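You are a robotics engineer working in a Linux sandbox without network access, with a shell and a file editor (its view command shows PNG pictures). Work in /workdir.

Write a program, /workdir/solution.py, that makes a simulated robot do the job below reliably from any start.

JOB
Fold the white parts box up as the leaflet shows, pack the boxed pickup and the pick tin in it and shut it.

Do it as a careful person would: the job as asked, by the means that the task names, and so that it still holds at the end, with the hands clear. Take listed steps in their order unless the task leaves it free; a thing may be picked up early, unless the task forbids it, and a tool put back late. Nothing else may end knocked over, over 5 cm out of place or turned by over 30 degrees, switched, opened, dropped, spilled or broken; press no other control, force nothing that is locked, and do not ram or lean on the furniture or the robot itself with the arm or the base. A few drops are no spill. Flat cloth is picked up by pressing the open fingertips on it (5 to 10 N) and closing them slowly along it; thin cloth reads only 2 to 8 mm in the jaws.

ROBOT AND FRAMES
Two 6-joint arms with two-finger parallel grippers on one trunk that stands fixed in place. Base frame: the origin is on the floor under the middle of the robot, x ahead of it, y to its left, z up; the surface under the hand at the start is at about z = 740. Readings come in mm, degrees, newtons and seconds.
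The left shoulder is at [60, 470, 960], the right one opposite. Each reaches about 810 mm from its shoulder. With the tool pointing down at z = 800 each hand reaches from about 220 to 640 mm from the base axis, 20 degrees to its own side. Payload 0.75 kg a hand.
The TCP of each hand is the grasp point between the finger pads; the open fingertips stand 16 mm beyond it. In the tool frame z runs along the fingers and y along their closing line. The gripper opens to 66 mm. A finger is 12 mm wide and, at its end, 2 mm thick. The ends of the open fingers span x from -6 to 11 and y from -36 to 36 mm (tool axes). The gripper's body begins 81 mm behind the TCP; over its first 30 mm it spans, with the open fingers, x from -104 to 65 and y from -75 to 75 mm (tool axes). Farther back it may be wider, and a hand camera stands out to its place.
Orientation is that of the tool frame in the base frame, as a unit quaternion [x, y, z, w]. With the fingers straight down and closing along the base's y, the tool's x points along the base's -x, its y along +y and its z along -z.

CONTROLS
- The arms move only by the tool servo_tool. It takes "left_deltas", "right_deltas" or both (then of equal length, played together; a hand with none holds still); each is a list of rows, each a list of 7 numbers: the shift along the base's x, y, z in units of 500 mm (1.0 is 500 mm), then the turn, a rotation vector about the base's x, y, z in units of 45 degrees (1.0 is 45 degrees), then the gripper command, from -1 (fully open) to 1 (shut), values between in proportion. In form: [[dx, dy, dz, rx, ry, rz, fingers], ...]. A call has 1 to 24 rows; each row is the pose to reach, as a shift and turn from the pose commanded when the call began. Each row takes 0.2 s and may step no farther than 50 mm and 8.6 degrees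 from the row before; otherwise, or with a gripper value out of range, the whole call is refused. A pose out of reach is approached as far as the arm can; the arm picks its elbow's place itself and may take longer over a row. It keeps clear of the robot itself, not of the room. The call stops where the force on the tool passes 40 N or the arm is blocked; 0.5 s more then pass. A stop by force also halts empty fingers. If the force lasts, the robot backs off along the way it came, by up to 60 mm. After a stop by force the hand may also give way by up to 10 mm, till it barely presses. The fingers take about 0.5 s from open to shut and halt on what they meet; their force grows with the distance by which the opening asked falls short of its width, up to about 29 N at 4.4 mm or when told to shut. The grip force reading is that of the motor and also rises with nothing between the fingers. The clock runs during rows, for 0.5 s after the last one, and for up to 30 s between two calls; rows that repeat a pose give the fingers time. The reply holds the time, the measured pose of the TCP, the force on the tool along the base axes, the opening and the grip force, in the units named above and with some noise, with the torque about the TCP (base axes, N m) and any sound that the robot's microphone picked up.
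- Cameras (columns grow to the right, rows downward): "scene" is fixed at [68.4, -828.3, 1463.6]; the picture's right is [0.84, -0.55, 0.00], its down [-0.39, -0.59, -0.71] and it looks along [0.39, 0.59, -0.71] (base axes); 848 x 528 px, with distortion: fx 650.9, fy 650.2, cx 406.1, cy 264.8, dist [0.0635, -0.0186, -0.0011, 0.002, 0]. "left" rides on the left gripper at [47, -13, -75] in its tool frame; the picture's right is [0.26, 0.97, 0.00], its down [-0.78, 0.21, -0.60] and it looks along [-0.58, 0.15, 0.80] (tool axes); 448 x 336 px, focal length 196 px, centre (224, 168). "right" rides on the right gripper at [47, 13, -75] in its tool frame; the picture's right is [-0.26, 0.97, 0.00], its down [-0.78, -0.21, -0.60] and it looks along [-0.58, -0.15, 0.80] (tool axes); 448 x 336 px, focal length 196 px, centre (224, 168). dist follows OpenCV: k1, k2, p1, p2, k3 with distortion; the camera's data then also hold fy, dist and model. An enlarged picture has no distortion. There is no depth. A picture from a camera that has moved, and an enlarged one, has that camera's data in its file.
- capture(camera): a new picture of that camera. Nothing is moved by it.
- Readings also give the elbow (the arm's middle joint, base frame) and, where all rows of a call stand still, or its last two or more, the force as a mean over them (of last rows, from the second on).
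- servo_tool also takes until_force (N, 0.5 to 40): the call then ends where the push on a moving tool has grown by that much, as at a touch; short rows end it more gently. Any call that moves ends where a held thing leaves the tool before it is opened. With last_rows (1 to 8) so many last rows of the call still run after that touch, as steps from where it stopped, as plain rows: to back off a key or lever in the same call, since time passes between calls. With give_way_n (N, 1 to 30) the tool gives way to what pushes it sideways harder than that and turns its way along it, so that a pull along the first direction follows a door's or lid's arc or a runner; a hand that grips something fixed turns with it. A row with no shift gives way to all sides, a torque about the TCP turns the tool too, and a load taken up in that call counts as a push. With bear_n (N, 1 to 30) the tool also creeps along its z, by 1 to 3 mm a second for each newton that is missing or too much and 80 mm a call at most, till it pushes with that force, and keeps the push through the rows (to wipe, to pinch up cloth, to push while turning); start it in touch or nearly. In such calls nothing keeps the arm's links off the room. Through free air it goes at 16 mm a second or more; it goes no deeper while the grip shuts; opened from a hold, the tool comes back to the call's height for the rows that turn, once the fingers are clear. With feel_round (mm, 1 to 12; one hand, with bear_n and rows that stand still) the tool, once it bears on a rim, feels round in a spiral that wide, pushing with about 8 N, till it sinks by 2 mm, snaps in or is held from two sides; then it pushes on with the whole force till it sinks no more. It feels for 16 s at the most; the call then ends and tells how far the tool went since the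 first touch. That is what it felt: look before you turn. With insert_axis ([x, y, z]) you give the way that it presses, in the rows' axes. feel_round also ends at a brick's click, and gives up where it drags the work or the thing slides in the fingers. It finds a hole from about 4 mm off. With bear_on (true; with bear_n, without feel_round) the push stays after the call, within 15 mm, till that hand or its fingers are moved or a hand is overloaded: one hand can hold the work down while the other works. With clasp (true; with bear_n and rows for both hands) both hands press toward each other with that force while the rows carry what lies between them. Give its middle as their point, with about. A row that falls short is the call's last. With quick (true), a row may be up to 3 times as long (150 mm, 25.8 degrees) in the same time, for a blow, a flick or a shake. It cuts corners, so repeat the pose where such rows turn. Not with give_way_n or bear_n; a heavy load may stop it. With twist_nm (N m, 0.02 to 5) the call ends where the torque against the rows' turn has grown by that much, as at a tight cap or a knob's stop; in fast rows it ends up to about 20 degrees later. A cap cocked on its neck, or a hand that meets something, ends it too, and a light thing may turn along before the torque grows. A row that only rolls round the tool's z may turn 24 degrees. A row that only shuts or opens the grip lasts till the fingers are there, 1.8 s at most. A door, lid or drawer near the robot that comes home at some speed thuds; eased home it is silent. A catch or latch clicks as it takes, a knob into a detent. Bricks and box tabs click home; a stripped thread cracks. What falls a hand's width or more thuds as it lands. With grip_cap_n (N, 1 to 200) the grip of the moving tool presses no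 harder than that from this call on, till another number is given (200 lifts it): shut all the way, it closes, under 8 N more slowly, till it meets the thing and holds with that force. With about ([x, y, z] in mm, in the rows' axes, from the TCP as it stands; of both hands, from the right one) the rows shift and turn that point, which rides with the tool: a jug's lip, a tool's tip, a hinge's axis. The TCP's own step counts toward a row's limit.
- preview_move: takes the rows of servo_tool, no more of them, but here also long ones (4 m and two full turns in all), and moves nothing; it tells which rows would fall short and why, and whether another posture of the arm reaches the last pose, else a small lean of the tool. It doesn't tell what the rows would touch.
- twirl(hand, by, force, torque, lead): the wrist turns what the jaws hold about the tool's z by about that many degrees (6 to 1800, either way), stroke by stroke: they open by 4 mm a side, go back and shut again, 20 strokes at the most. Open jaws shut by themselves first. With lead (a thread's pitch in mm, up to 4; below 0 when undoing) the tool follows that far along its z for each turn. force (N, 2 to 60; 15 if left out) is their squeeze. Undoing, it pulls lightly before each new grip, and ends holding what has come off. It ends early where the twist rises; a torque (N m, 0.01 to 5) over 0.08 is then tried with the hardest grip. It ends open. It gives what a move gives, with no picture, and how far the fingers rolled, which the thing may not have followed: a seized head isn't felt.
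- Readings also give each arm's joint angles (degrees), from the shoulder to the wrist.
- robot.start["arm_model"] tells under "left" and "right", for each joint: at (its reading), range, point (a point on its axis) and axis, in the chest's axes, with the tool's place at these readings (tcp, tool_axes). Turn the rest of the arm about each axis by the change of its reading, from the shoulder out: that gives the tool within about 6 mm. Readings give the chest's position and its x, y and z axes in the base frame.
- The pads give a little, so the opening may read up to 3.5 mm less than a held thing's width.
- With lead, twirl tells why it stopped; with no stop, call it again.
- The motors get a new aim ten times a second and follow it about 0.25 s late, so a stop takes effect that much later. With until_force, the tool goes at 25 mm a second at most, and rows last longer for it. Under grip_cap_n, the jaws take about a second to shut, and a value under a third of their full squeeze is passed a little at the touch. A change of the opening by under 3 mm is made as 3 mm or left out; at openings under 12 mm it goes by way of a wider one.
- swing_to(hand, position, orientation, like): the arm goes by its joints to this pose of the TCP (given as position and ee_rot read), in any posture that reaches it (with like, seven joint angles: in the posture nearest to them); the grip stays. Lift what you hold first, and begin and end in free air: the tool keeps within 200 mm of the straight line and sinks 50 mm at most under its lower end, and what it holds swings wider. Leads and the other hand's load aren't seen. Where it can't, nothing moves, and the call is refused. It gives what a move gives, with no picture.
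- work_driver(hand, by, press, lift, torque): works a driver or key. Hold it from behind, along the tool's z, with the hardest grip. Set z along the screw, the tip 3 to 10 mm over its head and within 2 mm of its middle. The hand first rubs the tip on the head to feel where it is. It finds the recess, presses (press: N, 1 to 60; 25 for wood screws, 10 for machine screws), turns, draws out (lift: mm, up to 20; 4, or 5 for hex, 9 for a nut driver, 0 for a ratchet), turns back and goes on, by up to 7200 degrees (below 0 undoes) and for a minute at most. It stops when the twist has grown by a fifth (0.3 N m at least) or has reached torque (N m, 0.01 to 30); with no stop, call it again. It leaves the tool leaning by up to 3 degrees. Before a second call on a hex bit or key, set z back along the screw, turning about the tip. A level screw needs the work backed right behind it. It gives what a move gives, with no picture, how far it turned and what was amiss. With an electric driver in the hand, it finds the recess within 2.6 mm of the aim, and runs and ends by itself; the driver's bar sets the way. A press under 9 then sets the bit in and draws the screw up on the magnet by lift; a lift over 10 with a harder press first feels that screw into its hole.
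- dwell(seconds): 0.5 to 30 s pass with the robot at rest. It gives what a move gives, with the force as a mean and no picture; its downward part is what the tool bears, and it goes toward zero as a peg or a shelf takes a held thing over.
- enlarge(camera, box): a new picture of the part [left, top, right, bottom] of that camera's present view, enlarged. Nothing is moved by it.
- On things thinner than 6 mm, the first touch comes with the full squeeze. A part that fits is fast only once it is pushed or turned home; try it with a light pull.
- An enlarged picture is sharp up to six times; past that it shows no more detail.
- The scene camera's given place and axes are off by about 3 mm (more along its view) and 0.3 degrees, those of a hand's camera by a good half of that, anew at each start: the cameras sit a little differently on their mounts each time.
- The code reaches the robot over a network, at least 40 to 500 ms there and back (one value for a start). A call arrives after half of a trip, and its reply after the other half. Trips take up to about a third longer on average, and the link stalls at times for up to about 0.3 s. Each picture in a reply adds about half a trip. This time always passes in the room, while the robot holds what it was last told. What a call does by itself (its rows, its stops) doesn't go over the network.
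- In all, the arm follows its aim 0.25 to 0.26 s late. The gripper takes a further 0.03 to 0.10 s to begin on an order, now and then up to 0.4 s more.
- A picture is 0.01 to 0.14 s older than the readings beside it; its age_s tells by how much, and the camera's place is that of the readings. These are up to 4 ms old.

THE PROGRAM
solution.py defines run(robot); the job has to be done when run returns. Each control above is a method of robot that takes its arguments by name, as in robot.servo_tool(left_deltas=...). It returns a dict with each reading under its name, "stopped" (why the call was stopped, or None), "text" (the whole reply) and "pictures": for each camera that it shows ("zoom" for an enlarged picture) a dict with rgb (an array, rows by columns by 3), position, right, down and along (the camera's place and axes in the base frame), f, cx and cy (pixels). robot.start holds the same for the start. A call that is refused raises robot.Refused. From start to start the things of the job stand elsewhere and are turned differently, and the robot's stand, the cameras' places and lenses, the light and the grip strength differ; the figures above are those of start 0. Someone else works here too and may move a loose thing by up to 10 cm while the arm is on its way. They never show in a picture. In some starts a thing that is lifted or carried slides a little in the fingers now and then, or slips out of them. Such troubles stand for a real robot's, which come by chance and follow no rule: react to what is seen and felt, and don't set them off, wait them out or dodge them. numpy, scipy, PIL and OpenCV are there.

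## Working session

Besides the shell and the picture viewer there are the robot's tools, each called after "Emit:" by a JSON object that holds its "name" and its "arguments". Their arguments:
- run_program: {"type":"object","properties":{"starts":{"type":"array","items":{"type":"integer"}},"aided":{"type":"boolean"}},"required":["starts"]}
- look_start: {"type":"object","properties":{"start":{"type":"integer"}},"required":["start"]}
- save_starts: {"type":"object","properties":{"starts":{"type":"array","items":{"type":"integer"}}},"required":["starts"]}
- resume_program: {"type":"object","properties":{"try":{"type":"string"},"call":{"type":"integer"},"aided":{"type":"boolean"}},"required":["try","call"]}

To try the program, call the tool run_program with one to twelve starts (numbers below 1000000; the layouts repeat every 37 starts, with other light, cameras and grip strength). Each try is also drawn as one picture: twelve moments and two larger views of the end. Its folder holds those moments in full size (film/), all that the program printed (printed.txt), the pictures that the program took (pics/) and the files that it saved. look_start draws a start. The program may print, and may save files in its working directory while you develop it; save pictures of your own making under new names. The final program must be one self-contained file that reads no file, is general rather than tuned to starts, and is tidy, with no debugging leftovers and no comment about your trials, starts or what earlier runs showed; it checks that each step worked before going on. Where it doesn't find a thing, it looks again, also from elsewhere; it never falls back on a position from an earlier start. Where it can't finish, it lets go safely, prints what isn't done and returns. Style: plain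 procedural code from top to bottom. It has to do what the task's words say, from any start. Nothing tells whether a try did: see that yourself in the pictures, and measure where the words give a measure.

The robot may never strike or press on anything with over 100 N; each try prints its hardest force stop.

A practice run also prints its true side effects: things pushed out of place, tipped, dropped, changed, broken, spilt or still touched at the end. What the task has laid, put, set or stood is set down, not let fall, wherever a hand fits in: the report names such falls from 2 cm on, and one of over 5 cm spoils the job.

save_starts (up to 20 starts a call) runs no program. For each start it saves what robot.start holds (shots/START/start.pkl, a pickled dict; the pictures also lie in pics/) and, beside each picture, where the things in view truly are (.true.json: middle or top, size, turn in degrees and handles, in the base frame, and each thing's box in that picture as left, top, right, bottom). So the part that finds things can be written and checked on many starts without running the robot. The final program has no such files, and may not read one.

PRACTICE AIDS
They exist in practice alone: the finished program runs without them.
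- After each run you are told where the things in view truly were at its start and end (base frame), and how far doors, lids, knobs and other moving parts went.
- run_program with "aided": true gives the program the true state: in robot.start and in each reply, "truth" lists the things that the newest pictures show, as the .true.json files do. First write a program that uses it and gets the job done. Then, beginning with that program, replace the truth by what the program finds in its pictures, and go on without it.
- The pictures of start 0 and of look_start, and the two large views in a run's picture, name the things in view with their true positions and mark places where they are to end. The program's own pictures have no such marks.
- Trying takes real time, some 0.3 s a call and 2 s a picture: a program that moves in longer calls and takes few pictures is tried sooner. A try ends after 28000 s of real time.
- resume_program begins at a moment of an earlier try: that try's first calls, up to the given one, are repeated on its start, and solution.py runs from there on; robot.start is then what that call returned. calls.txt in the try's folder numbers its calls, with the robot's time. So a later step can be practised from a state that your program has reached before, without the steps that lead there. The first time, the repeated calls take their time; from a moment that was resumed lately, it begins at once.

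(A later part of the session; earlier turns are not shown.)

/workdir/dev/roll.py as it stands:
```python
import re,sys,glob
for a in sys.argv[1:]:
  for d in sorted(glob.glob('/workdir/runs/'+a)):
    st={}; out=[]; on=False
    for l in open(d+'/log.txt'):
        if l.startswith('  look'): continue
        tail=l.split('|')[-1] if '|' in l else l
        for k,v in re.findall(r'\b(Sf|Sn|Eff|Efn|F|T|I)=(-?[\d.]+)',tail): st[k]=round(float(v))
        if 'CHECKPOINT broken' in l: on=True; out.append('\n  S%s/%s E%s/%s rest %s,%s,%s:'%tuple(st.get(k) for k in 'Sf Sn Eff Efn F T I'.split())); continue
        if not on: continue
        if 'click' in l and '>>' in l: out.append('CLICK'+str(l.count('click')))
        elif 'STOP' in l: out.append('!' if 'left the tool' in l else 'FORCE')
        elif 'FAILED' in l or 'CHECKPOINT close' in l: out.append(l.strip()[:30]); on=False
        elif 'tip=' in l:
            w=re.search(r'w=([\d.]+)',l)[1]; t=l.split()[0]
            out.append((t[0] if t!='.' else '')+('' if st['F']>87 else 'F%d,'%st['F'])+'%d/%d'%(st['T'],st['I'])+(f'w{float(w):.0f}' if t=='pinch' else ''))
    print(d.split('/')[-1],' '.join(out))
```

```bash
cd /workdir; cat src/f_fold.py
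```

```text
# ---------------------------------------------------------------- sliding the blank

def slide(goal):
    """Press closed fingertips on the blank and slide it toward a place (x, y, turn); turning takes both hands."""
    shift, spin = np.r_[goal[:2] - MEAN[:2], 0] @ turn(0, 0, MEAN[2]), np.clip(goal[2] - MEAN[2], -35, 35)
    front = [(0, 110), (0, 165), (55, 110), (55, 165)] if angle('front') + angle('top') < 2 else []
    empty = not any(packed(item) for item in PLACES)

    def grip(hand, spots):
        return easiest(hand, holds(hand, spots), lambda option: [
            (point, option[1], tip_of(), 0) for point in (option[0], turn(0, 0, spin) @ option[0] + shift)])

    grips = {'left': grip('left', front + [(0, 20), (35, 20)] * empty), 'right': grip('right', [(0, -210), (0, -160), (35, -210)])}
    if abs(spin) < 2.5 or min(margin for margin, _ in grips.values()) < 3:
        spin = 0.
        grips = {'right': grip('right', [(0, -20), (35, -20)] * empty + [(0, -160), (0, -210)])}
        if grips['right'][0] < 3:
            grips = {'left': grip('left', [(0, -20), (35, -20)] * empty + front)}
    log('  slide', MEAN[:3], goal, {hand: round(grip[0]) for hand, grip in grips.items()})  # DEV
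    count, plans = int(max(2, (np.linalg.norm(shift) + 4 * abs(spin)) / 8)), {}
    for hand, (margin, hold) in grips.items():
        if margin < 0:
            raise Failed('no hand can slide the box')
        touch_down(hand, *hold, lowest_tip(hold[1]), 0, 9)
    for hand, (_, (point, R)) in grips.items():
        path = [turn(0, 0, part * spin) @ point + part * shift for part in np.linspace(0, 1, count + 1)]
        plans[hand] = [step_at(hand, b, R, lowest_tip(R), 0, 4 * unit(b - a) - 9 * UP) for a, b in zip(path, path[1:])]
        plans[hand].append(step_at(hand, path[-1], R, lowest_tip(R), 0, -9 * UP))
    play(plans)
    lift_off(*grips)
    MEAN[PLACE] = goal[0], goal[1], MEAN[2] + spin


def work_x(panel=''):
    """The floor's x for work on a panel: well on the bench, and for the far ones well off the leaflet."""
    room = NOW['leaflet'][cells([(540, y) for y in range(-280, 80, 20)])].min() if panel.startswith('far') else 99
    return max(392 - np.clip(50 - room, 0, 36), NOW['edge'] + 98)


def bring_to(y, panel=''):
    """Slide the blank, square to the bench, to where a panel is in reach."""
    goal = np.array([work_x(panel), y, 0])
    for _ in range(7):
        if (np.abs(goal - MEAN[PLACE]) < [12, 20, 6]).all():
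            return
        let_go()
        slide(goal)
        park(*HANDS)
        find_blank()
    raise Failed('the box does not slide to its place')


# ---------------------------------------------------------------- folding with one hand
# One fingertip presses on the card inside a crease. The other takes the panel by its cut edge,
# and the hand rolls about the first. Card springs back to about 0.6 of a fold, so it takes a
# few bites, and the last one folds the panel far over.

PINCHES = {     # crease: a point on it, the way out from it, the panel's width
    'far side': ((86.5, -15), (1, 0), 51.7), 'near side': ((-86.5, -15), (-1, 0), 51.7),
    'far wing': ((82.5, -222), (1, 0), 44.), 'near wing': ((-82.5, -222), (-1, 0), 44.),
    'flap': ((0, -287), (0, -1), 44.7), 'top': ((0, 132.5), (0, 1), 56.8)}


def bite(hand, crease, fold, overfold):
    """Roll up a panel that stands at the angle fold, a high one to overfold; gives where it should come to rest."""
    hinge, out, width = PINCHES[crease]
    out = np.r_[out, 0.]
    reach, depth = width * cos(fold) + HALF_CARD * sin(fold), max(0, width * sin(fold) - 3)
    spare = 5 if fold < 55 else 9
    inset = np.clip(FULL - spare - reach, 5, 8 if fold < 10 else 45)
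    most = min(42, np.degrees(np.arctan2(27, inset)))
    anchor = np.r_[hinge, 2 * HALF_CARD] - inset * out
    gap = min(FULL, inset + reach + spare)

    def sticking(roll):
        """The panel's angle while its edge stays on the finger where it was taken."""
        return roll + np.degrees(np.arcsin(min(.95, (depth + inset * sin(roll)) / width)))

    def span(roll, fold):
        """The opening at which the outer finger holds the panel at an angle."""
        if fold - roll < 90:
            return width * cos(fold - roll) + HALF_CARD * sin(fold - roll) + inset * cos(roll) - 3 * sin(roll)
        return (HALF_CARD + inset * sin(fold) + 3.3 * cos(fold)) / sin(fold - roll)

    def pose(option, roll, gap):
        finger, sideways = option
        tip = tip_of(gap, finger) + [6 * finger * np.sign(sideways), 0, 0]
        return anchor, leaning(out, finger, -roll, sideways), tip, gap

    def steps(stages, squeeze):
        return {hand: [step_at(hand, *pose(option, roll, gap)[:3], max(0, gap - squeeze), -17 * UP) for roll, gap in stages]}

    rolling = [(roll, span(roll, sticking(roll))) for roll in np.linspace(0, most, 18)]
    while -width * cos(overfold) > inset - 2 + (width * sin(overfold) - HALF_CARD) * sin(most) / cos(most):
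        overfold -= 1
    closing = [(most, gap) for gap in np.linspace(rolling[-1][1], span(most, overfold), 9)[1:]] if fold > 32 else []
    option = choose(hand, SIDEWAYS, lambda option: [pose(option, *stage) for stage in [(0, gap)] + rolling[5::4] + closing[-1:]])
    tilt = -2.8 if fold < 4 else 0
    touch_down(hand, *pose(option, tilt, gap), 17)
    rep(f'bite {crease} {fold:.0f}', hand, pose(option, 0, gap)[2])  # DEV
    if not closing:
        play(steps([(tilt, inset + reach)], FULL), grip_cap_n=10.5)
        log(f'  gripped {opening(hand)} expected {inset + reach:.1f}')  # DEV
        for part in (rolling[:6], rolling[6:9], rolling[9:12], rolling[12:]) if fold < 12 else [rolling[1::2]]:
            play(steps(part, FULL))
            if fold < 12: rep('   roll', hand, pose(option, 0, opening(hand))[2])  # DEV
    elif play(steps([(0, inset + reach)] + rolling[1::2], 2), grip_cap_n=10):
        play(steps(closing, 2), grip_cap_n=18)
    rep(f'done inset {inset:.0f}', hand, pose(option, 0, opening(hand))[2])  # DEV
    gap = min(FULL, opening(hand) + 2)
    anchor, R = tool_in_box(hand, pose(option, 0, gap)[2])
    plan = [step_at(hand, anchor, R, pose(option, 0, gap)[2], gap, -5 * UP)
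            for gap in np.linspace(gap, FULL, 2 + int((FULL - gap) / 7))[1:]]
    tip = pose(option, 0, FULL)[2]
    plan = line(hand, anchor + 3 * UP, R, tip, FULL, after=plan + plan[-1:])
    away = above(hand, anchor - 45 * R[:, 2] + 45 * UP, R, tip, 0)
    play({hand: line(hand, away, R, tip, FULL, pace=20, after=plan)})
    return max(fold, .6 * (overfold if closing else sticking(most)) - 6)


def fold_up(hand, crease, goal, overfold, y):
    """Bite after bite, till the panel rests at the goal's angle or higher."""
    for attempt in itertools.count():
        if angle(crease) >= goal:
            return
        if attempt == 8:
            raise Failed(f'the {crease} does not stay up')
        bring_to(y, crease)
        fold = angle(crease)
        rest = bite(hand, crease, fold, overfold)
        ears = {ear: (-26, angle(ear), 4) for ear in carried_by(crease)[1:] if rest > 60}
        measure(hand, **{crease: (max(fold - 15, -2), rest, rest + 14)}, **ears)


def curl_inner_wall():
    """Two bites bend the inner wall up far enough for a fingertip to get under it."""
    for _ in range(5):
        fold = angle('top') + angle('inner')
        if fold >= 13:
            return
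        bring_to(FRONT_WORK)
        bite('left', 'top', fold, 100)
        expect(FOLD['top'], 4 if fold < 4 else 9, .5)
        measure('left', inner=(-10, angle('top'), 30))
    raise Failed('the inner wall does not come up')


# ---------------------------------------------------------------- folding with both hands

def press_side(hand, side, overfold):
    """Closed fingertips press a standing side wall far over, so that it springs back to upright; gives how far."""
    s = 1 if side == 'far' else -1
    inward = np.array([-s, 0, 0.])

    def pose(R, fold, force):
        along, across = sin(fold) * UP - cos(fold) * inward, sin(fold) * inward + cos(fold) * UP
        return np.array([s * 86.5, -15, HALF_CARD]) + 43 * along - HALF_CARD * across, R, tip_of(), 0, force * across

    start = min(52, angle(side + ' side') - 18)
    options = [(abs(lean) / 3 + abs(back) / 3, turn(lean, 0, 0) @ turn(0, back, 0) @ turn(0, 0, yaw) @ DOWN)
               for lean in (0, 12, 24) for back in (0, -12) for yaw in (90, -90)]
    R = choose(hand, options, lambda R: [pose(R, fold, 0)[:4] for fold in (start, 170)])
    fly(hand, *pose(R, start, 0)[:4], check=True)
    play({hand: through(hand, [pose(R, *stage) for stage in ((70, 0), (90, .5), (110, 1.5), (130, 2.5), (145, 4))])})
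    for force in range(5, 27, 2):
        free = play({hand: through(hand, [pose(R, overfold + 2, force)])})
        u, _, z = tool_in_box(hand, tip_of())[0]
        fold = 183 - np.degrees(np.arctan2(z - HALF_CARD, 86.5 - abs(u)))
        if force > 12: rep(f'press {side} {force} {fold:.1f}', hand)  # DEV
        if not free or fold > overfold - .7:
            break
    play({hand: through(hand, [pose(R, *stage) for stage in ((150, 2), (130, 1), (110, 0), (90, 0), (65, 0))])})
    play({hand: rise(hand, 95)})
    measure(hand, **{side + ' side': (68, 89, 98)}, **{f'{side} {end} ear': (-44, -26, 0) for end in ('front', 'back')})
    return fold


def fold_ear(hand, side, end):
    """Low down, the outer finger sweeps an ear in; then the inner one pinches it flat to the side wall."""
    s, e = (1 if side == 'far' else -1), (1 if end == 'front' else -1)
    inward, onward = np.array([-s, 0, 0.]), np.array([0, e, 0.])
    ear = f'{side} {end} ear'

    def pose(option, outer, fold, gap, force=0.):
        """One finger's corner on the ear's outer face; the inner one has the other outside the wall."""
        finger, lean = option
        along, across = sin(fold) * inward + cos(fold) * onward, cos(fold) * inward - sin(fold) * onward
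        point = np.array([s * 86.5, e * 79, 9.5 + 15 * sin(lean)]) + 44 * along - HALF_CARD * across
        gap += 0 if outer else 44 * sin(fold)
        R = leaning(inward, finger, -4 if outer else 4, s * e * lean)
        tip = tip_of(gap, finger if outer else -finger) - [6 * np.sign(onward @ R[:, 0]), 0, 0]
        return point, R, tip, gap, force * across

    sweep = [(True, min(angle(ear), 0) - 24, 44), (True, 0, 36, .5)] + [(True, fold, 30, 1.2) for fold in range(20, 101, 20)]
    sweep += [(True, fold, 30) for fold in (80, 55, 30)]
    pinch = [(False, max(angle(ear), 50) - 25, 17)] + [(False, fold, 9, 1) for fold in (60, 80, 100)]
    pinch += [(False, 120, 6), (False, 140, 4), (False, 158, 2), (False, 175, 0), (False, 176, 0), (False, 177, 0)]
    pinch += [(False, 150, 8), (False, 120, 12), (False, 95, 14), (False, 70, 15)]
    stroke = sweep if angle(ear) < 42 else pinch
    options = [(abs(lean - 20) / 2, (finger, lean)) for finger in (1, -1) for lean in (12, 20, 28)]
    option = choose(hand, options, lambda option: [pose(option, *stage)[:4] for stage in stroke[::3]])
    fly(hand, *pose(option, *stroke[0])[:4], height=80, check=True)
    for first in range(1, len(stroke), 3):
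        for _ in range(2):
            if play({hand: through(hand, [pose(option, *stage) for stage in stroke[first:first + 3]])}, grip_cap_n=15):
                break
            if first > 6:
                break
        rep(ear, hand, pose(option, *stroke[first:first + 3][-1])[2])  # DEV
    play({hand: rise(hand, 95)})
    wall = {side + ' side': (78, angle(side + ' side'), 94)}
    measure(hand, **wall, **{ear: (-36, 53, 70) if stroke is sweep else (30, 95, 104)})


def on_inner_wall(option, folds, along, force=0., off=0.):
    """One fingertip on the inner wall's outer face, some way along from its crease; the other backs the front wall."""
    finger, sideways = option
    frames = panel_frames(np.r_[folds, np.zeros(11)])
    axes, shift = frames['inner']
    point = axes @ [0, 139.5 + along, -HALF_CARD] + shift + off * FRONTWARD
    across, up = 83.1 - point[1], point[2] - 14
    if sum(folds) < 165:
        lean, gap = np.interp(folds[0], [0, 60], [42, 55]), np.interp(folds[0], [15, 75], [0, FULL])
    else:
        lean, gap = np.clip(np.degrees(np.arctan2(up, across)), 0, 55), min(FULL, np.hypot(up, across))
    return point, leaning(FRONTWARD, finger, lean, sideways), tip_of(gap, finger), gap, force * axes[:, 2]


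def stroke_front(hand, stages):
    option = choose(hand, SIDEWAYS, lambda option: [on_inner_wall(option, *stage)[:4] for stage in stages[::3]],
                    frames_with(front=90, top=90, inner=90))
    fly(hand, *on_inner_wall(option, *stages[0])[:4], check=True)
    follow(hand, [on_inner_wall(option, *stage) for stage in stages[1:]], grip_cap_n=200)
    return option


def raise_front(hand):
    """A fingertip under the curled inner wall raises the front wall, far enough for it to stay half up."""
    front, top, inner = now = angle('front'), angle('top'), angle('inner')
    stages = [(now, 36, 0, 32), (now, 36, .5, 8)]
    stages += [((fold, top + 9, inner + 14), 36, 1.5) for fold in (15, 30, 45, 60, 74, 86) if fold > front]
    stroke_front(hand, stages + [((fold, top + 3, inner + 4), 36) for fold in (58, 28)])
    play({hand: rise(hand, 140)})
    expect(FOLD['top'], top + 5, 2)
    measure(hand, front=(front, 44, 60), inner=(inner - 8, inner + 3, inner + 20))


def break_wall_top(hand):
    """Clamp the inner wall and the narrow top together and bend them over, so that the top's crease gives.
    It would else stay stiff and leave all the fold to its neighbour."""
    def pose(option, front, top, inner, gap, along=3.):
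        finger, sideways = option
        frames = frames_with(front=front, top=top, inner=inner)
        axes, shift = frames['top' if along < 7 else 'inner']
        R = leaning(FRONTWARD, finger, 90 - front - top - inner, sideways)
        return axes @ [0, 132.5 + along, 0] + shift, R, tip_of() + [6 * finger * np.sign(sideways), 0, 0], gap, NO_PUSH

    front, top, inner = now = angle('front'), angle('top'), angle('inner')
    bent = [(40, fold, 0, 0) for fold in (35, 50) if fold > top + inner] + [(35, 65, 0, 0), (30, 80, 0, 0)]
    stages = [(*now, 56, 75), (*now, 46, 30), (*now, 30), (front, top + inner, 0, 0)] + bent
    stages += [(38, 55, 0, 0), (42, 40, 4, 0), (42, 38, 8, 44), (42, 38, 8, 56, 75)]
    option = choose(hand, SIDEWAYS, lambda option: [pose(option, *stage)[:4] for stage in stages])
    fly(hand, *pose(option, *stages[0])[:4], height=130)
    follow(hand, [pose(option, *stage) for stage in stages[1:]], grip_cap_n=200)
    expect(FOLD['inner'], min(inner, 12), 3)
    measure(hand, front=(25, 42, 56), top=(0, 40, 56))


def roll_front(hand):
    """Roll the inner wall over the ears, pinch the double wall and drag its tabs into their slots."""
    front, top, inner = now = angle('front'), angle('top'), angle('inner')
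    if top + inner < 75:
        stages = [(now, 22, 0, 25), (now, 22, .5, 5)] + [((fold, top + 5, inner + 5), 22, 1.5) for fold in (62, 76) if fold > front]
        stages += [((86, max(top + 5, 42), 32), 22, 2), ((87, 60, 32), 23, 3)]
    else:
        stages = [((88, 50, 30), 30, 0, off) for off in (65, 35, 15, 0)]
    stages += [((87, 78, 32), 26, 3), ((88, 86, 38), 34, 2), ((90, 84, 52), 43), ((90, 86, 64), 44)]
    stages += [((90, 80, 81), 44), ((90, 66, 104), 44), ((90, 58, 121), 44)]
    finger, sideways = stroke_front(hand, stages)
    point, R = np.array([0, 78.5, 13]), leaning(FRONTWARD, finger, 0, sideways)
    for _ in range(4):
        play({hand: line(hand, point, R, tip_of(), 0, least=10)})
        rep('pinch', hand)  # DEV
        if opening(hand) < 9:
            break
    for down, force, squeeze in ((0, 8, 18), (2, 14, 18), (4, 16, 14), (6, 14, 10)):
        play({hand: line(hand, point - down * UP, R, tip_of(), 0, -force * UP, least=5)}, grip_cap_n=squeeze)
        fine('drag')  # DEV
    play({hand: line(hand, point - 6 * UP, R, tip_of(), 30, -6 * UP, least=3)})
    play({hand: rise(hand, 95)})
    fine('up')  # DEV


def lock_front(hand):
    """Press the top of the double wall square over each tab; True if both have clicked into their slots."""
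    for u in (47, -47):
        point = np.array([u, 76.5, 55.])
        R = choose(hand, postures(hand, point, (-90, 90)), lambda R: [(point, R, tip_of(), 0)])
        touch_down(hand, point, R, lowest_tip(R), 0, 3)
        for force in (12, 20, 25, 25):
            if not play({hand: line(hand, point, R, lowest_tip(R), 0, -force * UP, least=5)}):
                break
        fine('lock')  # DEV
        lift_off(hand)
    return NOW['clicks'] >= 2
```

```bash
cd /workdir; cat src/g_pack.py src/h_lid.py src/i_run.py
```

```text
# ---------------------------------------------------------------- moving the things to pack

def find_item(item):
    for picture in views(('left', 380, 200), ('left', 450, 20), ('left', 330, 330)):
        if see_item(picture, item):
            return
    raise Failed(f'the {item} is nowhere to be seen')


def grasp(place, lean, gap, up=0.):
    """The left hand's pose for an item at a place; the jaws close across the place's direction."""
    point = in_box([place[0], place[1], place[3] + 12.5 + 4 * abs(sin(lean)) + up])
    return point, turn(0, 0, place[2] - MEAN[2]) @ turn(0, lean, 0) @ DOWN, tip_of() - [0, 0, 7], gap


def room_round(item, place, points):
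    """The least room, from all but the item itself, at some points (along, across, up) of a place."""
    points = np.array(points, float) @ turn(0, 0, place[2]).T + place[[0, 1, 3]]
    room = np.minimum(NOW['room'][cells(points)], card_distance(in_box(points), panel_frames(MEAN[3:17]))).min()
    for other in set(PLACES) - {item}:
        outline = cv2.convexHull(np.float32(item_corners(other, PLACES[other])[:, :2]))
        room = min(room, *(-cv2.pointPolygonTest(outline, tuple(point[:2]), True) for point in points))
    return room


def finger_room(item, place):
    return room_round(item, place, [(0, side * across, up) for side in (1, -1) for across, up in ((37, 18), (45, 30))])


def body_room(item, place):
    return room_round(item, place, [(*at, 24) for at in ITEMS[item][3][::1 if item == 'pickup' else 4]] + [(0, 0, 24)])


def plan_carry(item, goals):
    """The lean of the hand, its direction at the item and the place, of some (cost, place), that go best together."""
    x, y, spin, level = PLACES[item]
    takes = [np.array([x, y, yaw, level]) for yaw in (range(0, 360, 20) if item == 'tin' else (spin, spin + 180))]
    takes = [(max(0, 16 - finger_room(item, take)) + abs((take[2] + 230) % 360 - 180) / 90, take) for take in takes]
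    goals = [(cost, place + [0, 0, half, 0]) for cost, place in goals for half in (0, 180)]
    plans = []
    for lean in (0, 12, -12, 24, -24, 36, -36):
        (first, take), (second, goal) = [easiest('left', places, lambda place: [grasp(place, lean, FULL)])
                                         for places in (takes, goals)]
        if min(first, second) > 0:
            plans.append((min(first, second, 14) - abs(lean) / 4 + min(finger_room(item, take), 12), lean, take, goal))
    if not plans:
        raise Failed(f'the {item} is out of reach')
    log(f'  carry {item}', max(plans, key=lambda plan: plan[0]))  # DEV
    return max(plans, key=lambda plan: plan[0])[1:]


def spot_item(item, place, lean):
    """Look at an item from over a place, and from beside that if it glares or a finger hides it."""
    for offset, up in (((0, 0), 70), ((-30, 25), 90), ((-45, -20), 120)):
        point, R, tip, gap = grasp(place + [*offset, 0, 0], lean, FULL, up)
        fly('left', above('left', point, R, tip, 0), R, tip, gap)
        if see_item(photo('left'), item):
            return
    find_item(item)


def holding(item):
    return ARMS['left']['gap'] == 0 and abs(opening('left') - ITEMS[item][2]) < 5


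def stays_at(item, take):
    """Whether an item was last seen at about a place, which is then made exact."""
    shift, spin = PLACES[item] - take, (PLACES[item][2] - take[2] + 90) % 180 - 90
    shift[2] = spin if item == 'pickup' else 0
    take += shift
    return np.linalg.norm(shift) < 16


def pick_up(item, take, lean):
    """Close the jaws on an item, with a last look from close by; False if it is gone from its place."""
    spot_item(item, take, lean)
    if not stays_at(item, take):
        return False
    gap = ITEMS[item][2] + 10 if take[3] > BENCH else FULL
    fly('left', *grasp(take, lean, gap, 30), height=60)
    if not (see_item(photo('left'), item) and stays_at(item, take)):
        return False
    glide('left', line('left', *grasp(take, lean, gap), pace=7, after=line('left', *grasp(take, lean, gap, 24))))
    play({'left': line('left', *grasp(take, lean, 0), least=7)}, grip_cap_n=20)
    rep(f'took {item}', 'left', grasp(take, lean, 0)[2])  # DEV
    if holding(item):
        glide('left', line('left', *grasp(take, lean, 0, 20), pace=7))
    return holding(item)


def set_down(item, take, goal, lean):
    """Carry an item no higher than the walls need and lower it till it bears; False if it is lost on the way."""
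    height = 80. if angle('far side') > 5 else 46.
    point, R, tip, _ = grasp(goal, lean, 0)
    fly('left', above('left', point, R, tip, height), R, tip, 0, height)
    glide('left', line('left', point + 14 * UP, R, tip, 0, pace=12))
    plan = line('left', point - UP, R, tip, 0, pace=4)
    done = holding(item) and play({'left': line('left', point - UP, R, tip, 0, -2 * UP, after=plan)})
    rep('set', 'left', tip)  # DEV
    return done


def carry(item, goals):
    """Take an item from above and set it down at one of some (cost, place), anew if it moves or slips away."""
    for _ in range(8):
        lean, take, goal = plan_carry(item, goals)
        try:
            done = pick_up(item, take, lean) and set_down(item, take, goal, lean)
        except Failed as trouble:
            print(f'carrying the {item}: {trouble}')
            log('  carry:', trouble)  # DEV
            done = False
        if holding(item) and not done:
            set_down(item, take, take, lean)
        point, R = tool_in_box('left', tip_of())
        play({'left': line('left', point, R, tip_of(), max(opening('left'), ITEMS[item][2] + 9), least=4)})
        play({'left': rise('left', 90)})
        if done:
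            spot_item(item, goal, lean)
            return
        find_item(item)
        if packed(item):
            return
    raise Failed(f'the {item} cannot be taken')


def packed(item):
    corners = in_box(item_corners(item, PLACES[item]))
    return (np.abs(corners[:, 0]) < 76).all() and (np.abs(corners[:, 1] + 8) < 72).all() and angle('front') > 80


def in_the_way(item):
    x, y = item_corners(item, PLACES[item]).T[:2]
    x -= work_x()
    return not packed(item) and ((y < 110) & (x < 170) | (y < 182) & (np.abs(x) < 125)).any()


def free_places(item):
    """The roomiest places, with a cost, on the bench to the left of the work."""
    places = []
    for x, y, yaw in itertools.product(range(285, 590, 15), range(212, 400, 12), (0, 90)):
        place = np.array([x, y + 25 * (yaw and item == 'pickup'), yaw, BENCH], float)
        room = min(body_room(item, place), finger_room(item, place), x - NOW['edge'] - 50)
        places.append((abs(y - 235) / 15 + abs(x - PLACES[item][0]) / 60 - min(room, 24), place))
    return sorted(places, key=lambda pair: pair[0])[:24]


def clear_way():
    """Stand the things to pack aside, if they lie where the blank is to be folded."""
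    for _ in range(3):
        for item in ITEMS:
            find_item(item)
        blocking = [item for item in ('tin', 'pickup') if in_the_way(item)]
        if not blocking:
            return
        for item in blocking:
            carry(item, free_places(item))
    raise Failed('the things to pack stay in the way')


def places_inside(item):
    """The roomiest places, with a cost, on the box's floor; the pickup goes along one side."""
    origin, axes = box_pose()
    spots = itertools.product((-36, 36), (-8,), (90,))
    if item == 'tin':
        spots = itertools.product((-40, 0, 40), (-42, -25, -8, 10, 26), (0, 90))
    places = [np.r_[(origin + axes @ [u, v, 0])[:2], MEAN[2] + yaw, BENCH + 2 * HALF_CARD] for u, v, yaw in spots]
    return sorted(((-min(body_room(item, place), 16) - min(finger_room(item, place), 16), place) for place in places),
                  key=lambda pair: pair[0])[:6]


def pack():
    for item in ITEMS:
        find_item(item)
        for _ in range(3):
            if not packed(item):
                bring_to(PACKING)
                far = np.linalg.norm(PLACES[item][:2] - SHOULDER['left'][:2]) > 620 and PLACES[item][3] == BENCH
                carry(item, free_places(item) if far else places_inside(item))
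        if not packed(item):
            raise Failed(f'the {item} is not in the box')


# ---------------------------------------------------------------- shutting the lid

def hold_front_wall(hand):
    """Closed fingertips press on the top of the front wall, leaning away from the lid's path."""
    point = np.array([0, 77.5, 54.5])
    R = choose(hand, [(cost, leaning(FRONTWARD, finger, 42, sideways)) for cost, (finger, sideways) in SIDEWAYS],
               lambda R: [(point, R, tip_of(), 0)])
    touch_down(hand, point, R, lowest_tip(R), 0, 12)
    follow(hand, [(point, R, lowest_tip(R), 0, -15 * UP - 2.5 * FRONTWARD)])


def raise_lid(hand):
    """Take the flap by its faces and swing the lid up, far enough for it to stay off the bench."""
    fold, back, lid = angle('flap'), angle('back'), angle('lid')

    def pose(option, part, gap, away=0.):
        swing = back + lid + part * (147 - fold - back - lid)
        axes, shift = frames_with(back=.6 * swing, lid=.4 * swing, flap=fold - 12 * part)['flap']
        R = leaning(-FRONTWARD, option[0], 90 - (swing + fold - 12 * part), option[1])
        return axes @ [0, -303 - away, 0] + shift, R, tip_of(), gap, NO_PUSH

    option = choose(hand, SIDEWAYS, lambda option: [pose(option, part, 30)[:4] for part in (0, .25, .5, .75, 1)])
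    fly(hand, *pose(option, 0, 36, 40)[:4], check=True)
    follow(hand, [pose(option, 0, 36), pose(option, 0, 0)], grip_cap_n=14)
    if play({hand: through(hand, [pose(option, part, 0) for part in np.r_[1:7, 5:1:-1] / 6], 10)}):
        play({hand: through(hand, [pose(option, 1 / 3, 40)], 10)})
    point, R = tool_in_box(hand, tip_of())
    play({hand: line(hand, above(hand, point - 70 * R[:, 2], R, tip_of(), 0), R, tip_of(), 40, pace=14)})
    measure(hand, back=(-2, 25, 50), lid=(-8, 4, 24), flap=(20, fold - 3, fold + 8))


def push_lid_over(hand):
    """One fingertip pushes the lid over from behind, and the other comes to back the rear wall."""
    def pose(option, back, lid, along, force=0., off=0.):
        axes, shift = frames_with(back=back, lid=lid)['lid']
        point = axes @ [0, -134 - along, -HALF_CARD] + shift - off * FRONTWARD
        across, up = point[1] + 83.1, point[2] - 30
        if back < 90:
            lean, gap = 52, np.interp(back, [45, 75], [0, FULL])
        else:
            lean, gap = min(55, np.degrees(np.arctan2(up, across))), min(FULL, np.hypot(up, across))
        return point, leaning(-FRONTWARD, option[0], lean, option[1]), tip_of(gap, option[0]), gap, force * axes[:, 2]

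    now = angle('back'), angle('lid')
    stages = [(35, 18, 134, .5), (50, 22, 115, .7), (64, 25, 90, 1), (78, 28, 62, 1.3), (90, 32, 46, 2), (90, 44, 42, 2)]
    stages = [stage for stage in stages if sum(stage[:2]) > sum(now) + 10] + [(90, max(56, now[1]), 42, 2)]
    along = min(138, stages[0][2] + 10)
    stages = [(*now, along, 0, 45), (*now, along, 0, 10)] + stages
    option = choose(hand, SIDEWAYS, lambda option: [pose(option, *stage)[:4] for stage in stages[::2] + stages[-1:]],
                    frames_with(back=90, lid=90))
    fly(hand, *pose(option, *stages[0])[:4], height=150)
    follow(hand, [pose(option, *stage) for stage in stages[1:]])
    expect([FOLD['back'], FOLD['lid']], [90.5, stages[-1][1] - 4], [1.5, 3])


def tuck_flap(hand):
    """One fingertip bends the flap under and the other bears on the lid; they bring it down and press it home."""
    def tuck(option, lid, flap, along, force=0., off=0.):
        frames = frames_with(back=90, lid=lid, flap=flap)
        axes, shift = frames['flap']
        point = axes @ [0, -287 - along, -HALF_CARD - off] + shift
        corner = axes @ [0, -287, 0] + shift - point
        across, top = unit([0, -1, 1]), -frames['lid'][0][:, 2]
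        gap = max(corner @ across + 3, (corner @ top + 2.5) / (across @ top)) if flap > 100 else 34
        return point, leaning(FRONTWARD, option[0], 45, option[1]), tip_of(gap, -option[0]), gap, force * axes[:, 2]

    def press(option, lid, lean, gap, force):
        axes, shift = frames_with(back=90, lid=lid)['lid']
        point = axes @ [0, -270, -HALF_CARD] + shift
        return point, leaning(FRONTWARD, option[0], lean, option[1]), tip_of(gap, option[0]), gap, force * axes[:, 2]

    option = choose(hand, SIDEWAYS, lambda option: [tuck(option, 54, 108, 28)[:4], tuck(option, 82, 106, 15)[:4],
                                                    press(option, 90, 20, FULL, 0)[:4]])
    lift_off(hand)
    point, R = tuck(option, 54, angle('flap'), 28, 0, 25)[:2]
    glide(hand, through(hand, [(np.array([0, 140., z]), R, tip_of(), 0, NO_PUSH) for z in (80, point[2] + 10)], 14))
    measure(hand, lid=(36, angle('lid'), 74), flap=(-10, angle('flap'), 90))
    lid, fold = angle('back') + angle('lid') - 89, angle('flap')
    if lid < 44:
        raise Failed('the lid does not go over')
    follow(hand, [tuck(option, lid, fold, 28, 0, 25)] + [tuck(option, lid, flap, 28, 2) for flap in np.linspace(fold, 108, 4)[1:]])
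    follow(hand, [tuck(option, down, 106, along, 2) for down, along in ((62, 27), (70, 25), (76, 21), (82, 15)) if down > lid])
    follow(hand, [press(option, *stage) for stage in ((82, 25, 32, 1), (82, 20, FULL, 1), (86, 20, FULL, 3), (90, 20, FULL, 5))])


def shut():
    bring_to(LID_WORK)
    hold_front_wall('left')
    for _ in range(3):
        if angle('back') + angle('lid') < 20:
            raise_lid('right')
    if angle('back') + angle('lid') < 20:
        raise Failed('the lid does not come up')
    checkpoint('raised')  # DEV
    push_lid_over('right')
    tuck_flap('left')
    expect([FOLD['back'], FOLD['lid'], FOLD['flap']], [88, 93, 87], 1.5)
    let_go()
    if not look([close_up()], 6, {'lid': (45, 96)}) or angle('back') + angle('lid') < 175:
        raise Failed('the lid does not stay shut')


# ---------------------------------------------------------------- the job

SIDE_WORK, FRONT_WORK, PACKING, LID_WORK = -95., -35., 10., -55.    # the floor's y at which each part is in reach


def survey():
    """With the arms aside, find the blank and the things to pack, and map the bench."""
    find_blank(0)
    picture = photo('scene')
    for item in ITEMS:
        see_item(picture, item)
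    map_room(picture)


def get_ready():
    survey()
    for hand in HANDS:
        calibrate(hand)
    survey()


def raise_sides():
    if min(angle('far side'), angle('near side')) < 60:
        clear_way()
    for side in ('far', 'near'):
        fold_up('right', side + ' side', 62, 147, SIDE_WORK)
    for side, overfold in (('far', 155.5), ('near', 157.)):
        for _ in range(4):
            if angle(side + ' side') < 87.8:
                bring_to(SIDE_WORK)
                hold_down('left', [(0, 160), (0, 110)])
                overfold = press_side('right', side, overfold) + np.clip(90 - angle(side + ' side'), 0, 5)
        if angle(side + ' side') < 85:
            raise Failed(f'the {side} side does not stay upright')
    let_go()


def turn_ears_in():
    for end, hand, holder, y in (('back', 'right', 'left', SIDE_WORK), ('front', 'left', 'right', FRONT_WORK)):
        for side in ('near', 'far') if end == 'back' else ('far', 'near'):
            ear = f'{side} {end} ear'
            for _ in range(5):
                if angle(ear) < 86:
                    bring_to(y, ear)
                    hold_down(holder, [(0, v * np.sign(SHOULDER[holder][1])) for v in (60, 110)])
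                    fold_ear(hand, side, end)
            if angle(ear) < 86:
                raise Failed(f'the {ear} does not stay in')
        let_go()


def close_front():
    if angle('front') < 10:
        curl_inner_wall()
    bring_to(FRONT_WORK)
    hold_down('right', [(0, -50), (0, -110)])
    checkpoint('curled')  # DEV
    for _ in range(4):
        if angle('front') < 28:
            raise_front('left')
        elif angle('top') + angle('inner') < 42:
            break_wall_top('left')
    if angle('front') < 28 or angle('top') + angle('inner') < 42:
        raise Failed('the front wall does not stay bent')
    hold_down('right', [(0, -50), (0, -110)])
    checkpoint('broken')  # DEV
    if angle('front') < 80:
        NOW['clicks'] = 0
        roll_front('left')
        expect([FOLD['front'], FOLD['top'], FOLD['inner']], [90, 80, 99], [1, 4, 4])
    if not NOW['clicks']:
        expect(FOLD['top'], 55, 10)
        measure('left', front=(20, 55, 92), inner=(14, 65, 120))
    square = [FOLD[crease] for crease in ('front', 'far side', 'near side', 'far front ear', 'near front ear')]
    if angle('front') > 80:
        expect(square, 89.5, .7)
    if angle('front') < 80 or not lock_front('left'):
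        raise Failed('the tabs do not click home')
    expect(square + [FOLD['top'], FOLD['inner']], 89.7, .3)
    let_go()


def raise_wings_and_flap():
    for wing in ('far wing', 'near wing'):
        fold_up('right', wing, 90, 168, FRONT_WORK)
    fold_up('right', 'flap', 50, 100, FRONT_WORK)


def let_go():
    """Take the pressure off, back each hand out the way its fingers point, and park it."""
    for hand in ('right', 'left'):
        point, R = tool_in_box(hand, tip_of())
        if point[2] < 150:
            if ARMS[hand]['torque'].any():
                lift_off(hand)
            point, R = tool_in_box(hand, tip_of())
            gap = min(FULL, max(ARMS[hand]['gap'], opening(hand) + 8 * (opening(hand) > 2)))
            plan = line(hand, point, R, tip_of(), gap, least=2)
            play({hand: line(hand, above(hand, point - 45 * R[:, 2] + 15 * UP, R, tip_of(), 0), R, tip_of(), gap, pace=15, after=plan)})
        park(hand)


STEPS = (get_ready, raise_sides, turn_ears_in, close_front, raise_wings_and_flap, pack, shut)


def work(steps):
    for number, step in enumerate(steps):
        for attempt in range(4):
            try:
                log('STEP', step.__name__, attempt)  # DEV
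                if attempt:
                    let_go()
                    find_blank()
                step()
                checkpoint(step.__name__)  # DEV
                break
            except Failed as trouble:
                print(f'{step.__name__}: {trouble}')
                log('FAILED', trouble)  # DEV
                DEV['fails'] = DEV.get('fails', 0) + 1  # DEV
                if DEV.get('strict') or DEV['fails'] > DEV.get('most', 99): return  # DEV
        else:
            print('Not done:', ', '.join(step.__name__.replace('_', ' ') for step in steps[number:]))
            return


def begin(robot):
    start_up(robot)
    NOW['leaflet'] = np.full(PLAN.shape[:2], 999.)
    MEAN[PLACE] = 400, -100, 0
    for hand in HANDS:
        choose_parking(hand)
```

```bash
cd /workdir; cat src/dev.py; ls dev; ls runs | tail -30; df -h /workdir | tail -1; nproc
```

```text
import pickle, time
from PIL import Image
np.set_printoptions(precision=1,suppress=True,linewidth=220)
DEV=dict(truth={},n=0,fresh=set(),seen=set())
def log(*a):
    with open('log.txt','a') as f: print(*a,file=f)
TRUE={'left side':'far side','right side':'near side','left front ear':'far front ear','right front ear':'near front ear','left back ear':'far back ear','right back ear':'near back ear','front wall':'front','wall top':'top','inner wall':'inner','back wall':'back','lid':'lid','left lid wing':'far wing','right lid wing':'near wing','lid flap':'flap'}
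SHORT=dict(zip(TRUE.values(),'Sf Sn Eff Efn Ebf Ebn F T I B L Wf Wn P'.split()))
def note(r):
    DEV['calls']=DEV.get('calls',0)+1
    if 'truth' in r: DEV['fresh']=set()
    if 'left_position' in r: DEV['seen']=set()
    for t in r.get('truth',[]):
        k=t['name'].replace('white parts box ',''); k=TRUE.get(k,k); DEV['truth'][k]=t; DEV['fresh'].add(k); DEV['seen'].add(k)
    if r.get('stopped'): log('   STOP',r['stopped'][:200])
    if 'left_position' in r:
        for l in r['text'].split('\n'):
            if l.strip() and not l.startswith(('left_','right_','time','chest','left joints','right joints','stop','truth')): log('   >>',l[:250])
def truth():
    T=DEV['truth']
    if 'white parts box' not in T: return ''
    b=T['white parts box']
    return ' '.join(f"{v}={T[k]['now']:.0f}" for k,v in SHORT.items() if k in DEV['fresh'] and abs(T[k]['now'])>0.5)+(f" box={b['centre'][0]:.0f},{b['centre'][1]:.0f},{b['centre'][2]:.0f},{(b['yaw']%360)-180:.0f} t{b['tilt']}" if 'white parts box' in DEV['fresh'] else '')
def belief():
    sd=np.sqrt(np.diag(COVARIANCE))
    return ' '.join(f"{v}={angle(k):.0f}"+(f"~{sd[FOLD[k]]:.0f}" if sd[FOLD[k]]>1.5 else '') for k,v in SHORT.items() if abs(angle(k))>1)+f" box={MEAN[0]:.1f},{MEAN[1]:.1f},{MEAN[2]:.1f}"
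def rep(tag,hand,tip=None):
    tip=tip_of() if tip is None else tip
    p,R=tool_in_box(hand,tip); o,ax=box_pose(); p0,R0=forward(hand,ARMS[hand]['q'])[:2]; r=NOW['reply']
    log(f"{tag} {hand[0]} #{DEV.get('calls')} tip={p} miss={p-(p0+R0@tip-o)@ax} F={np.round(np.array(r[hand+'_wrist_force'])@ax).astype(int)} w={opening(hand)}/{r[hand+'_grip_force']} |",changes())
def keep(name,im):
    DEV['n']+=1; Image.fromarray(im).save(f"s{DEV['n']:03d}_{name}.png")
def overlay(c,x,shown,good):
    k=2 if c['rgb'].shape[1]<500 else 1; im=cv2.resize(np.ascontiguousarray(c['rgb']),None,fx=k,fy=k,interpolation=cv2.INTER_CUBIC)
    if len(shown):
        eye,R,fr=view_of(c,x); at=pixels(c,(edge_points(eye,fr)[0][shown]-eye)@R)
        for p,g in zip(at,good): cv2.circle(im,tuple(int(v) for v in np.round((p+.5)*k-.5)),1,(0,255,0) if g else (255,0,0),-1)
    return im
def show_fit(c,x,shown,good,moved):
    DEV.setdefault('fits',[]).append(f"{c['camera'][0]}{good.sum()}/{len(shown)}")
    if DEV.get('offline'): DEV.setdefault('ims',[]).append((c,x.copy(),shown,good))
def keep_look(pictures,moved,unsure):
    DEV['fits']=[]; DEV['before']=MEAN.copy()
    if DEV.get('offline'): return
    DEV['n']+=1
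    pickle.dump(([dict((k,v) for k,v in c.items() if k not in('grey','free','open')) for c in pictures],moved,unsure,MEAN.copy(),COVARIANCE.copy(),NOW['mount'],dict(DEV['truth']),set(DEV['seen']),{h:np.r_[joints(h),opening(h)] for h in HANDS}),open(f"p{DEV['n']:03d}.pkl",'wb'))
def done_look(fits,unsure):
    T=DEV['truth']; errs={k:angle(k)-T[k]['now'] for k in CREASES if k in DEV['seen']}
    out=f"  look{DEV['n']} {'' if fits else 'NOFIT '}{' '.join(DEV['fits'])} "+' '.join(f"{SHORT[k]}={angle(k):.0f}~{doubt(k):.0f}"+(f"({T[k]['now']:.0f})" if k in T else '') for k in CREASES if k in unsure or abs(errs.get(k,0))>4)
    if 'white parts box' in T: out+=f" box={MEAN[:3]} off={MEAN[:3]-true_place()}"
    bad=[k for k in errs if abs(errs[k])>5]
    if bad and fits: out+=' BAD'
    if DEV.get('assist') and not DEV.get('offline'):
        for k in bad: expect(FOLD[k],T[k]['now'],1.5)
    log(out); DEV['seen']=set()
def snap(name,at=(0,0,0),half=150):
    o,ax=box_pose(); c=photo('scene',o+ax@np.array(at,float),half); keep(name,c['rgb']); return c
def from_truth():
    note(NOW['robot'].start); DEV['calls']=0; b=DEV['truth']['white parts box']; MEAN[:3]=b['centre'][0],b['centre'][1],b['yaw']%360-180
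import os
def checkpoint(name):
    pickle.dump((MEAN.copy(),COVARIANCE.copy(),ARMS,{k:v for k,v in NOW.items() if k!='robot'},DEV,PLACES),open(f"cp_{name}_{DEV['calls']}.pkl",'wb')); log(f"CHECKPOINT {name} call {DEV['calls']}")
def restore(robot,run,name):
    import glob
    files=glob.glob(f'/workdir/runs/{run}*/cp_{name}*.pkl'); t=getattr(robot,'start',{}).get('time')
    cps=[pickle.load(open(f,'rb')) for f in files]
    k=int(np.argmin([abs(c[3]['reply']['time']-t) for c in cps])) if t is not None and len(cps)>1 else 0
    log('RESTORE',files[k],t,cps[k][3]['reply']['time'])
    m,c,a,n,d,pl=cps[k]; MEAN[:]=m; COVARIANCE[:]=c; ARMS.update(a); NOW.update(n,robot=robot); DEV.update(d); PLACES.update(pl)
def felt(hand,tip):
    q=joints(hand); qc=inverse(hand,*ARMS[hand]['command'])+MEAN[ERRORS[hand][:6]]; sag,fr=sag_and_friction(hand,q,ARMS[hand]['torque'])
    lead=qc+sag+ARMS[hand]['sag']-q-fr*ARMS[hand]['way']; p,R,ax,pts=forward(hand,q); J=np.cross(ax,p+R@tip-pts)/1000
    w=1/(STIFFNESS*(fr+.08)); return np.linalg.lstsq(J*w[:,None],lead*STIFFNESS*w,rcond=None)[0]@box_pose()[1]
def true_place():
    b=DEV['truth']['white parts box']; return np.array([b['centre'][0],b['centre'][1],b['yaw']%360-180.])
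def probe(hand,poses):
    p0,R0=ARMS[hand]['command']
    r=NOW['robot'].preview_move(**{hand+'_deltas':[[*map(float,(p-p0)/500),*map(float,turn_of(R@R0.T)/45),-1.] for p,R in poses]}); DEV['calls']+=1
    return r['text']
def show_room(c,bare,behind):
    im=from_above(c,c['rgb']); im[bare]=im[bare]*.7+[0,70,0]; im[behind]=im[behind]*.6+[100,0,0]; im[cells([NOW['edge'],0])[0]]=255,255,0
    keep('room',np.uint8(im[::-1,::-1].clip(0,255))); log('  edge',NOW['edge'])
def item_truth(item):
    t=DEV['truth'].get({'pickup':'boxed pickup','tin':'pick tin'}[item]); return None if t is None else np.r_[t['centre'],t['yaw'],t['tilt']]
def show_item(c,item,fits):
    log(f"  see {item} {c['camera'][0]}",[(p[:3],round(float(m),1)) for p,m in fits],'||',item_truth(item))
    if not DEV.get('offline'):
        DEV['n']+=1; pickle.dump((dict((k,v) for k,v in c.items() if k not in('grey','free','open')),MEAN.copy(),item,NOW['mount'],dict(DEV['truth'])),open(f"i{DEV['n']:03d}.pkl",'wb'))
def changes():
    T=DEV['truth']; last=DEV.setdefault('last',{}); out=[]
    for k,v in SHORT.items():
        if k in T and abs(T[k]['now']-last.get(k,0))>(.7 if k in('front','far side','near side') else 1.5): last[k]=T[k]['now']; out.append(f"{v}={last[k]:.0f}")
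    if 'white parts box' in T:
        p=np.r_[true_place(),T['white parts box']['tilt']]
        if np.abs(p-last.get('box',0)).max()>1.5: last['box']=p; out.append('box=%.0f,%.0f,%.0f t%.0f'%tuple(p))
    return ' '.join(out)

def fine(tag,hand='left'):
    T=DEV['truth']
    if 'white parts box' not in T: return
    b=T['white parts box']; r=NOW['reply']; p,R=tool_in_box(hand,tip_of())
    log(tag,f"tip={p} lean={np.degrees(np.arcsin(-R[1,2])):.1f} F={np.round(np.array(r[hand+'_wrist_force'])@box_pose()[1])} w={opening(hand)}/{r[hand+'_grip_force']}",' '.join(f"{SHORT[k]}={T[k]['now']:.1f}" for k in ('front','top','inner') if k in T),b['centre'],b['tilt'])
dry.py
dry2.py
evalv.py
fake.py
item_view.py
kin.py
last.sh
lg.sh
map.py
mk.sh
replay.py
roll.py
room_test.py
sheet.py
true_pose.npy
util.py
vis.py
why.py
xlib.py
040_start4
041_start4
042_start4
043_start4
044_start4
045_start4
046_start4
047_start4
048_start0
048_start1
048_start3
048_start6
049_start6
050_start0
050_start1
050_start12
050_start17
050_start3
050_start6
050_start8
050_start9
051_start9
052_start0
052_start10
052_start12
052_start14
052_start2
052_start6
052_start8
052_start9
/dev/vda        252G  6.2G   75G   8% /
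2
```

```bash
cd /workdir; python3 dev/roll.py '052_*' | cut -c1-330; grep -H CHECKPOINT runs/052_*/log.txt | sed 's/runs.//; s/.log.txt:CHECKPOINT//' | awk '{a[$1]=a[$1]" "$2":"$4} END{for(k in a) print k,a[k]}'
```

```text
052_start0 
  S86/92 E94/93 rest 40,29,14: F40,29/14 F68,32/20 F78,39/24 F87,49/30 57/34 66/40 80/42 93/40 98/48 ! 98/60 96/64 92/69 p91/71w20 p89/74w20 p89/76w19 p86/78w19 d86/79 d85/80 d85/80 d84/81 uF52,55/47 FAILED the tabs do not click h 
  S90/92 E91/90 rest 52,55,47: F51,55/47 F59,59/47 F61,59/49 F59,44/77 F59,37/84 F69,29/90 F74,12/104 F74,12/104 F74,12/104 F74,12/104 pF73,12/104w42 pF73,12/104w42 pF72,12/104w42 pF72,12/106w42 dF71,14/104 dF70,16/102 dF67,20/100 dF67,24/96 FORCE uF58,32/60 FAILED the tabs do not click h 
  S92/92 E115/93 rest 58,32,60: F56,38/61 F59,42/63 F62,42/63 F58,28/93 F58,26/95 F69,18/99 F74,8/107 F74,8/107 F74,10/105 F73,10/105 pF72,10/105w42 pF72,10/105w42 pF72,10/105w42 pF71,12/105w42 dF70,16/102 dF69,18/100 dF68,20/98 dF67,24/95 FORCE uF55,35/62 FAILED the tabs do not click h
052_start10 
  S86/92 E96/94 rest 36,26,22: F36,26/22 F64,31/30 F72,37/34 F83,43/40 F86,53/48 61/55 69/55 76/59 86/64 92/67 88/76 77/92 p70/110w8 d70/110 d72/108 d78/103 CLICK2 d80/101 u79/100 l84/95 l91/88 CHECKPOINT close_front call 47
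052_start12 
  S88/91 E94/94 rest 40,34,15: F40,34/15 F67,40/20 F76,47/23 F85,61/30 F85,65/30 75/34 87/34 97/38 97/49 ! 97/61 97/64 95/64 p93/69w21 p91/71w21 p83/83w18 p80/88w17 d79/89 d77/91 d77/91 d76/93 uF51,56/54 FAILED the tabs do not click h 
  S90/91 E90/90 rest 51,56,54: F51,56/54 F55,56/54 F56,56/54 F49,54/69 F52,47/75 F69,33/84 F74,12/103 F74,12/103 F74,12/103 F74,12/103 pF74,12/103w41 pF73,12/103w41 pF73,12/103w41 pF72,12/103w41 dF72,14/102 dF71,16/101 dF66,22/97 dF66,27/93 FORCE uF58,28/56 FAILED the tabs do not click h 
  S92/92 E94/121 rest 58,28,56: F60,38/60 F64,42/64 F60,42/64 F46,48/76 ! F50,35/88 F69,32/88 F77,6/116 F79,6/116 F79,6/116 F79,6/118 pF79,6/118w39 pF79,6/118w39 pF79,6/118w39 pF79,6/118w39 dF79,7/116 dF80,8/117 dF81,10/117 dF81,16/112 FORCE uF76,22/101 FORCE FAILED the left hand was stopp
052_start14 
052_start2 
  S88/92 E94/94 rest 36,27,22: F36,27/22 F61,33/32 F69,38/37 F80,44/42 F82,52/50 F86,59/55 67/57 FORCE FAILED the left hand was stopp 
  S88/92 E94/94 rest 90,67,57: F49,41/36 F58,43/36 F66,47/39 F76,54/44 F78,62/50 F82,67/58 F84,71/61 F86,76/61 86/66 ! 91/71 80/87 ! 77/103 p77/103w9 d78/102 d79/102 CLICK2 d80/101 d80/101 u79/100 l92/87 l93/86 CHECKPOINT close_front call 56
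052_start6 
  S85/90 E95/96 rest 42,26,17: F42,26/17 F67,29/22 F75,35/26 F85,45/32 57/41 66/44 81/44 91/43 97/53 ! 97/62 89/73 ! 78/101 p78/101w8 d80/100 CLICK2 d80/100 d80/100 d80/100 u80/99 l94/85 l95/84 CHECKPOINT close_front call 45
052_start8 
  S86/90 E95/96 rest 38,26,20: F38,26/20 F66,30/28 F74,37/34 F86,44/39 52/47 62/51 70/58 81/58 92/58 ! 96/64 85/80 ! 70/109 p70/109w8 d73/107 CLICK2 d80/100 d80/100 d81/100 u80/99 l94/86 l95/85 CHECKPOINT close_front call 55
052_start9 
  S88/92 E94/98 rest 41,29,16: F41,29/16 F65,32/19 F75,39/23 F86,52/30 63/36 74/38 90/36 97/36 97/51 97/59 92/70 83/83 p70/110w8 d71/109 d73/107 d77/103 d79/102 u79/100 CLICK2 l90/90 l92/87 CHECKPOINT close_front call 48
052_start0  get_ready:41 raise_sides:288 turn_ears_in:416 curled:450 broken:483 curled:523 broken:523 curled:573 broken:573
052_start2  get_ready:38 raise_sides:295 turn_ears_in:408 curled:461 broken:491 curled:513 broken:513 close_front:563 raise_wings_and_flap:706 pack:755
052_start10  get_ready:39 raise_sides:252 turn_ears_in:363 curled:397 broken:428 close_front:476 raise_wings_and_flap:644 pack:701 raised:731 shut:764
052_start12  get_ready:38 raise_sides:246 turn_ears_in:365 curled:414 broken:459 curled:498 broken:498 curled:544 broken:544
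052_start6  get_ready:39 raise_sides:230 turn_ears_in:341 curled:374 broken:405 close_front:455 raise_wings_and_flap:622 pack:670 raised:701
052_start14  get_ready:38
052_start8  get_ready:40 raise_sides:293 turn_ears_in:439 curled:473 broken:504 close_front:554 raise_wings_and_flap:711 pack:759 raised:789 shut:823
052_start9  get_ready:42 raise_sides:249 turn_ears_in:366 curled:388 broken:435 close_front:487 raise_wings_and_flap:622
```

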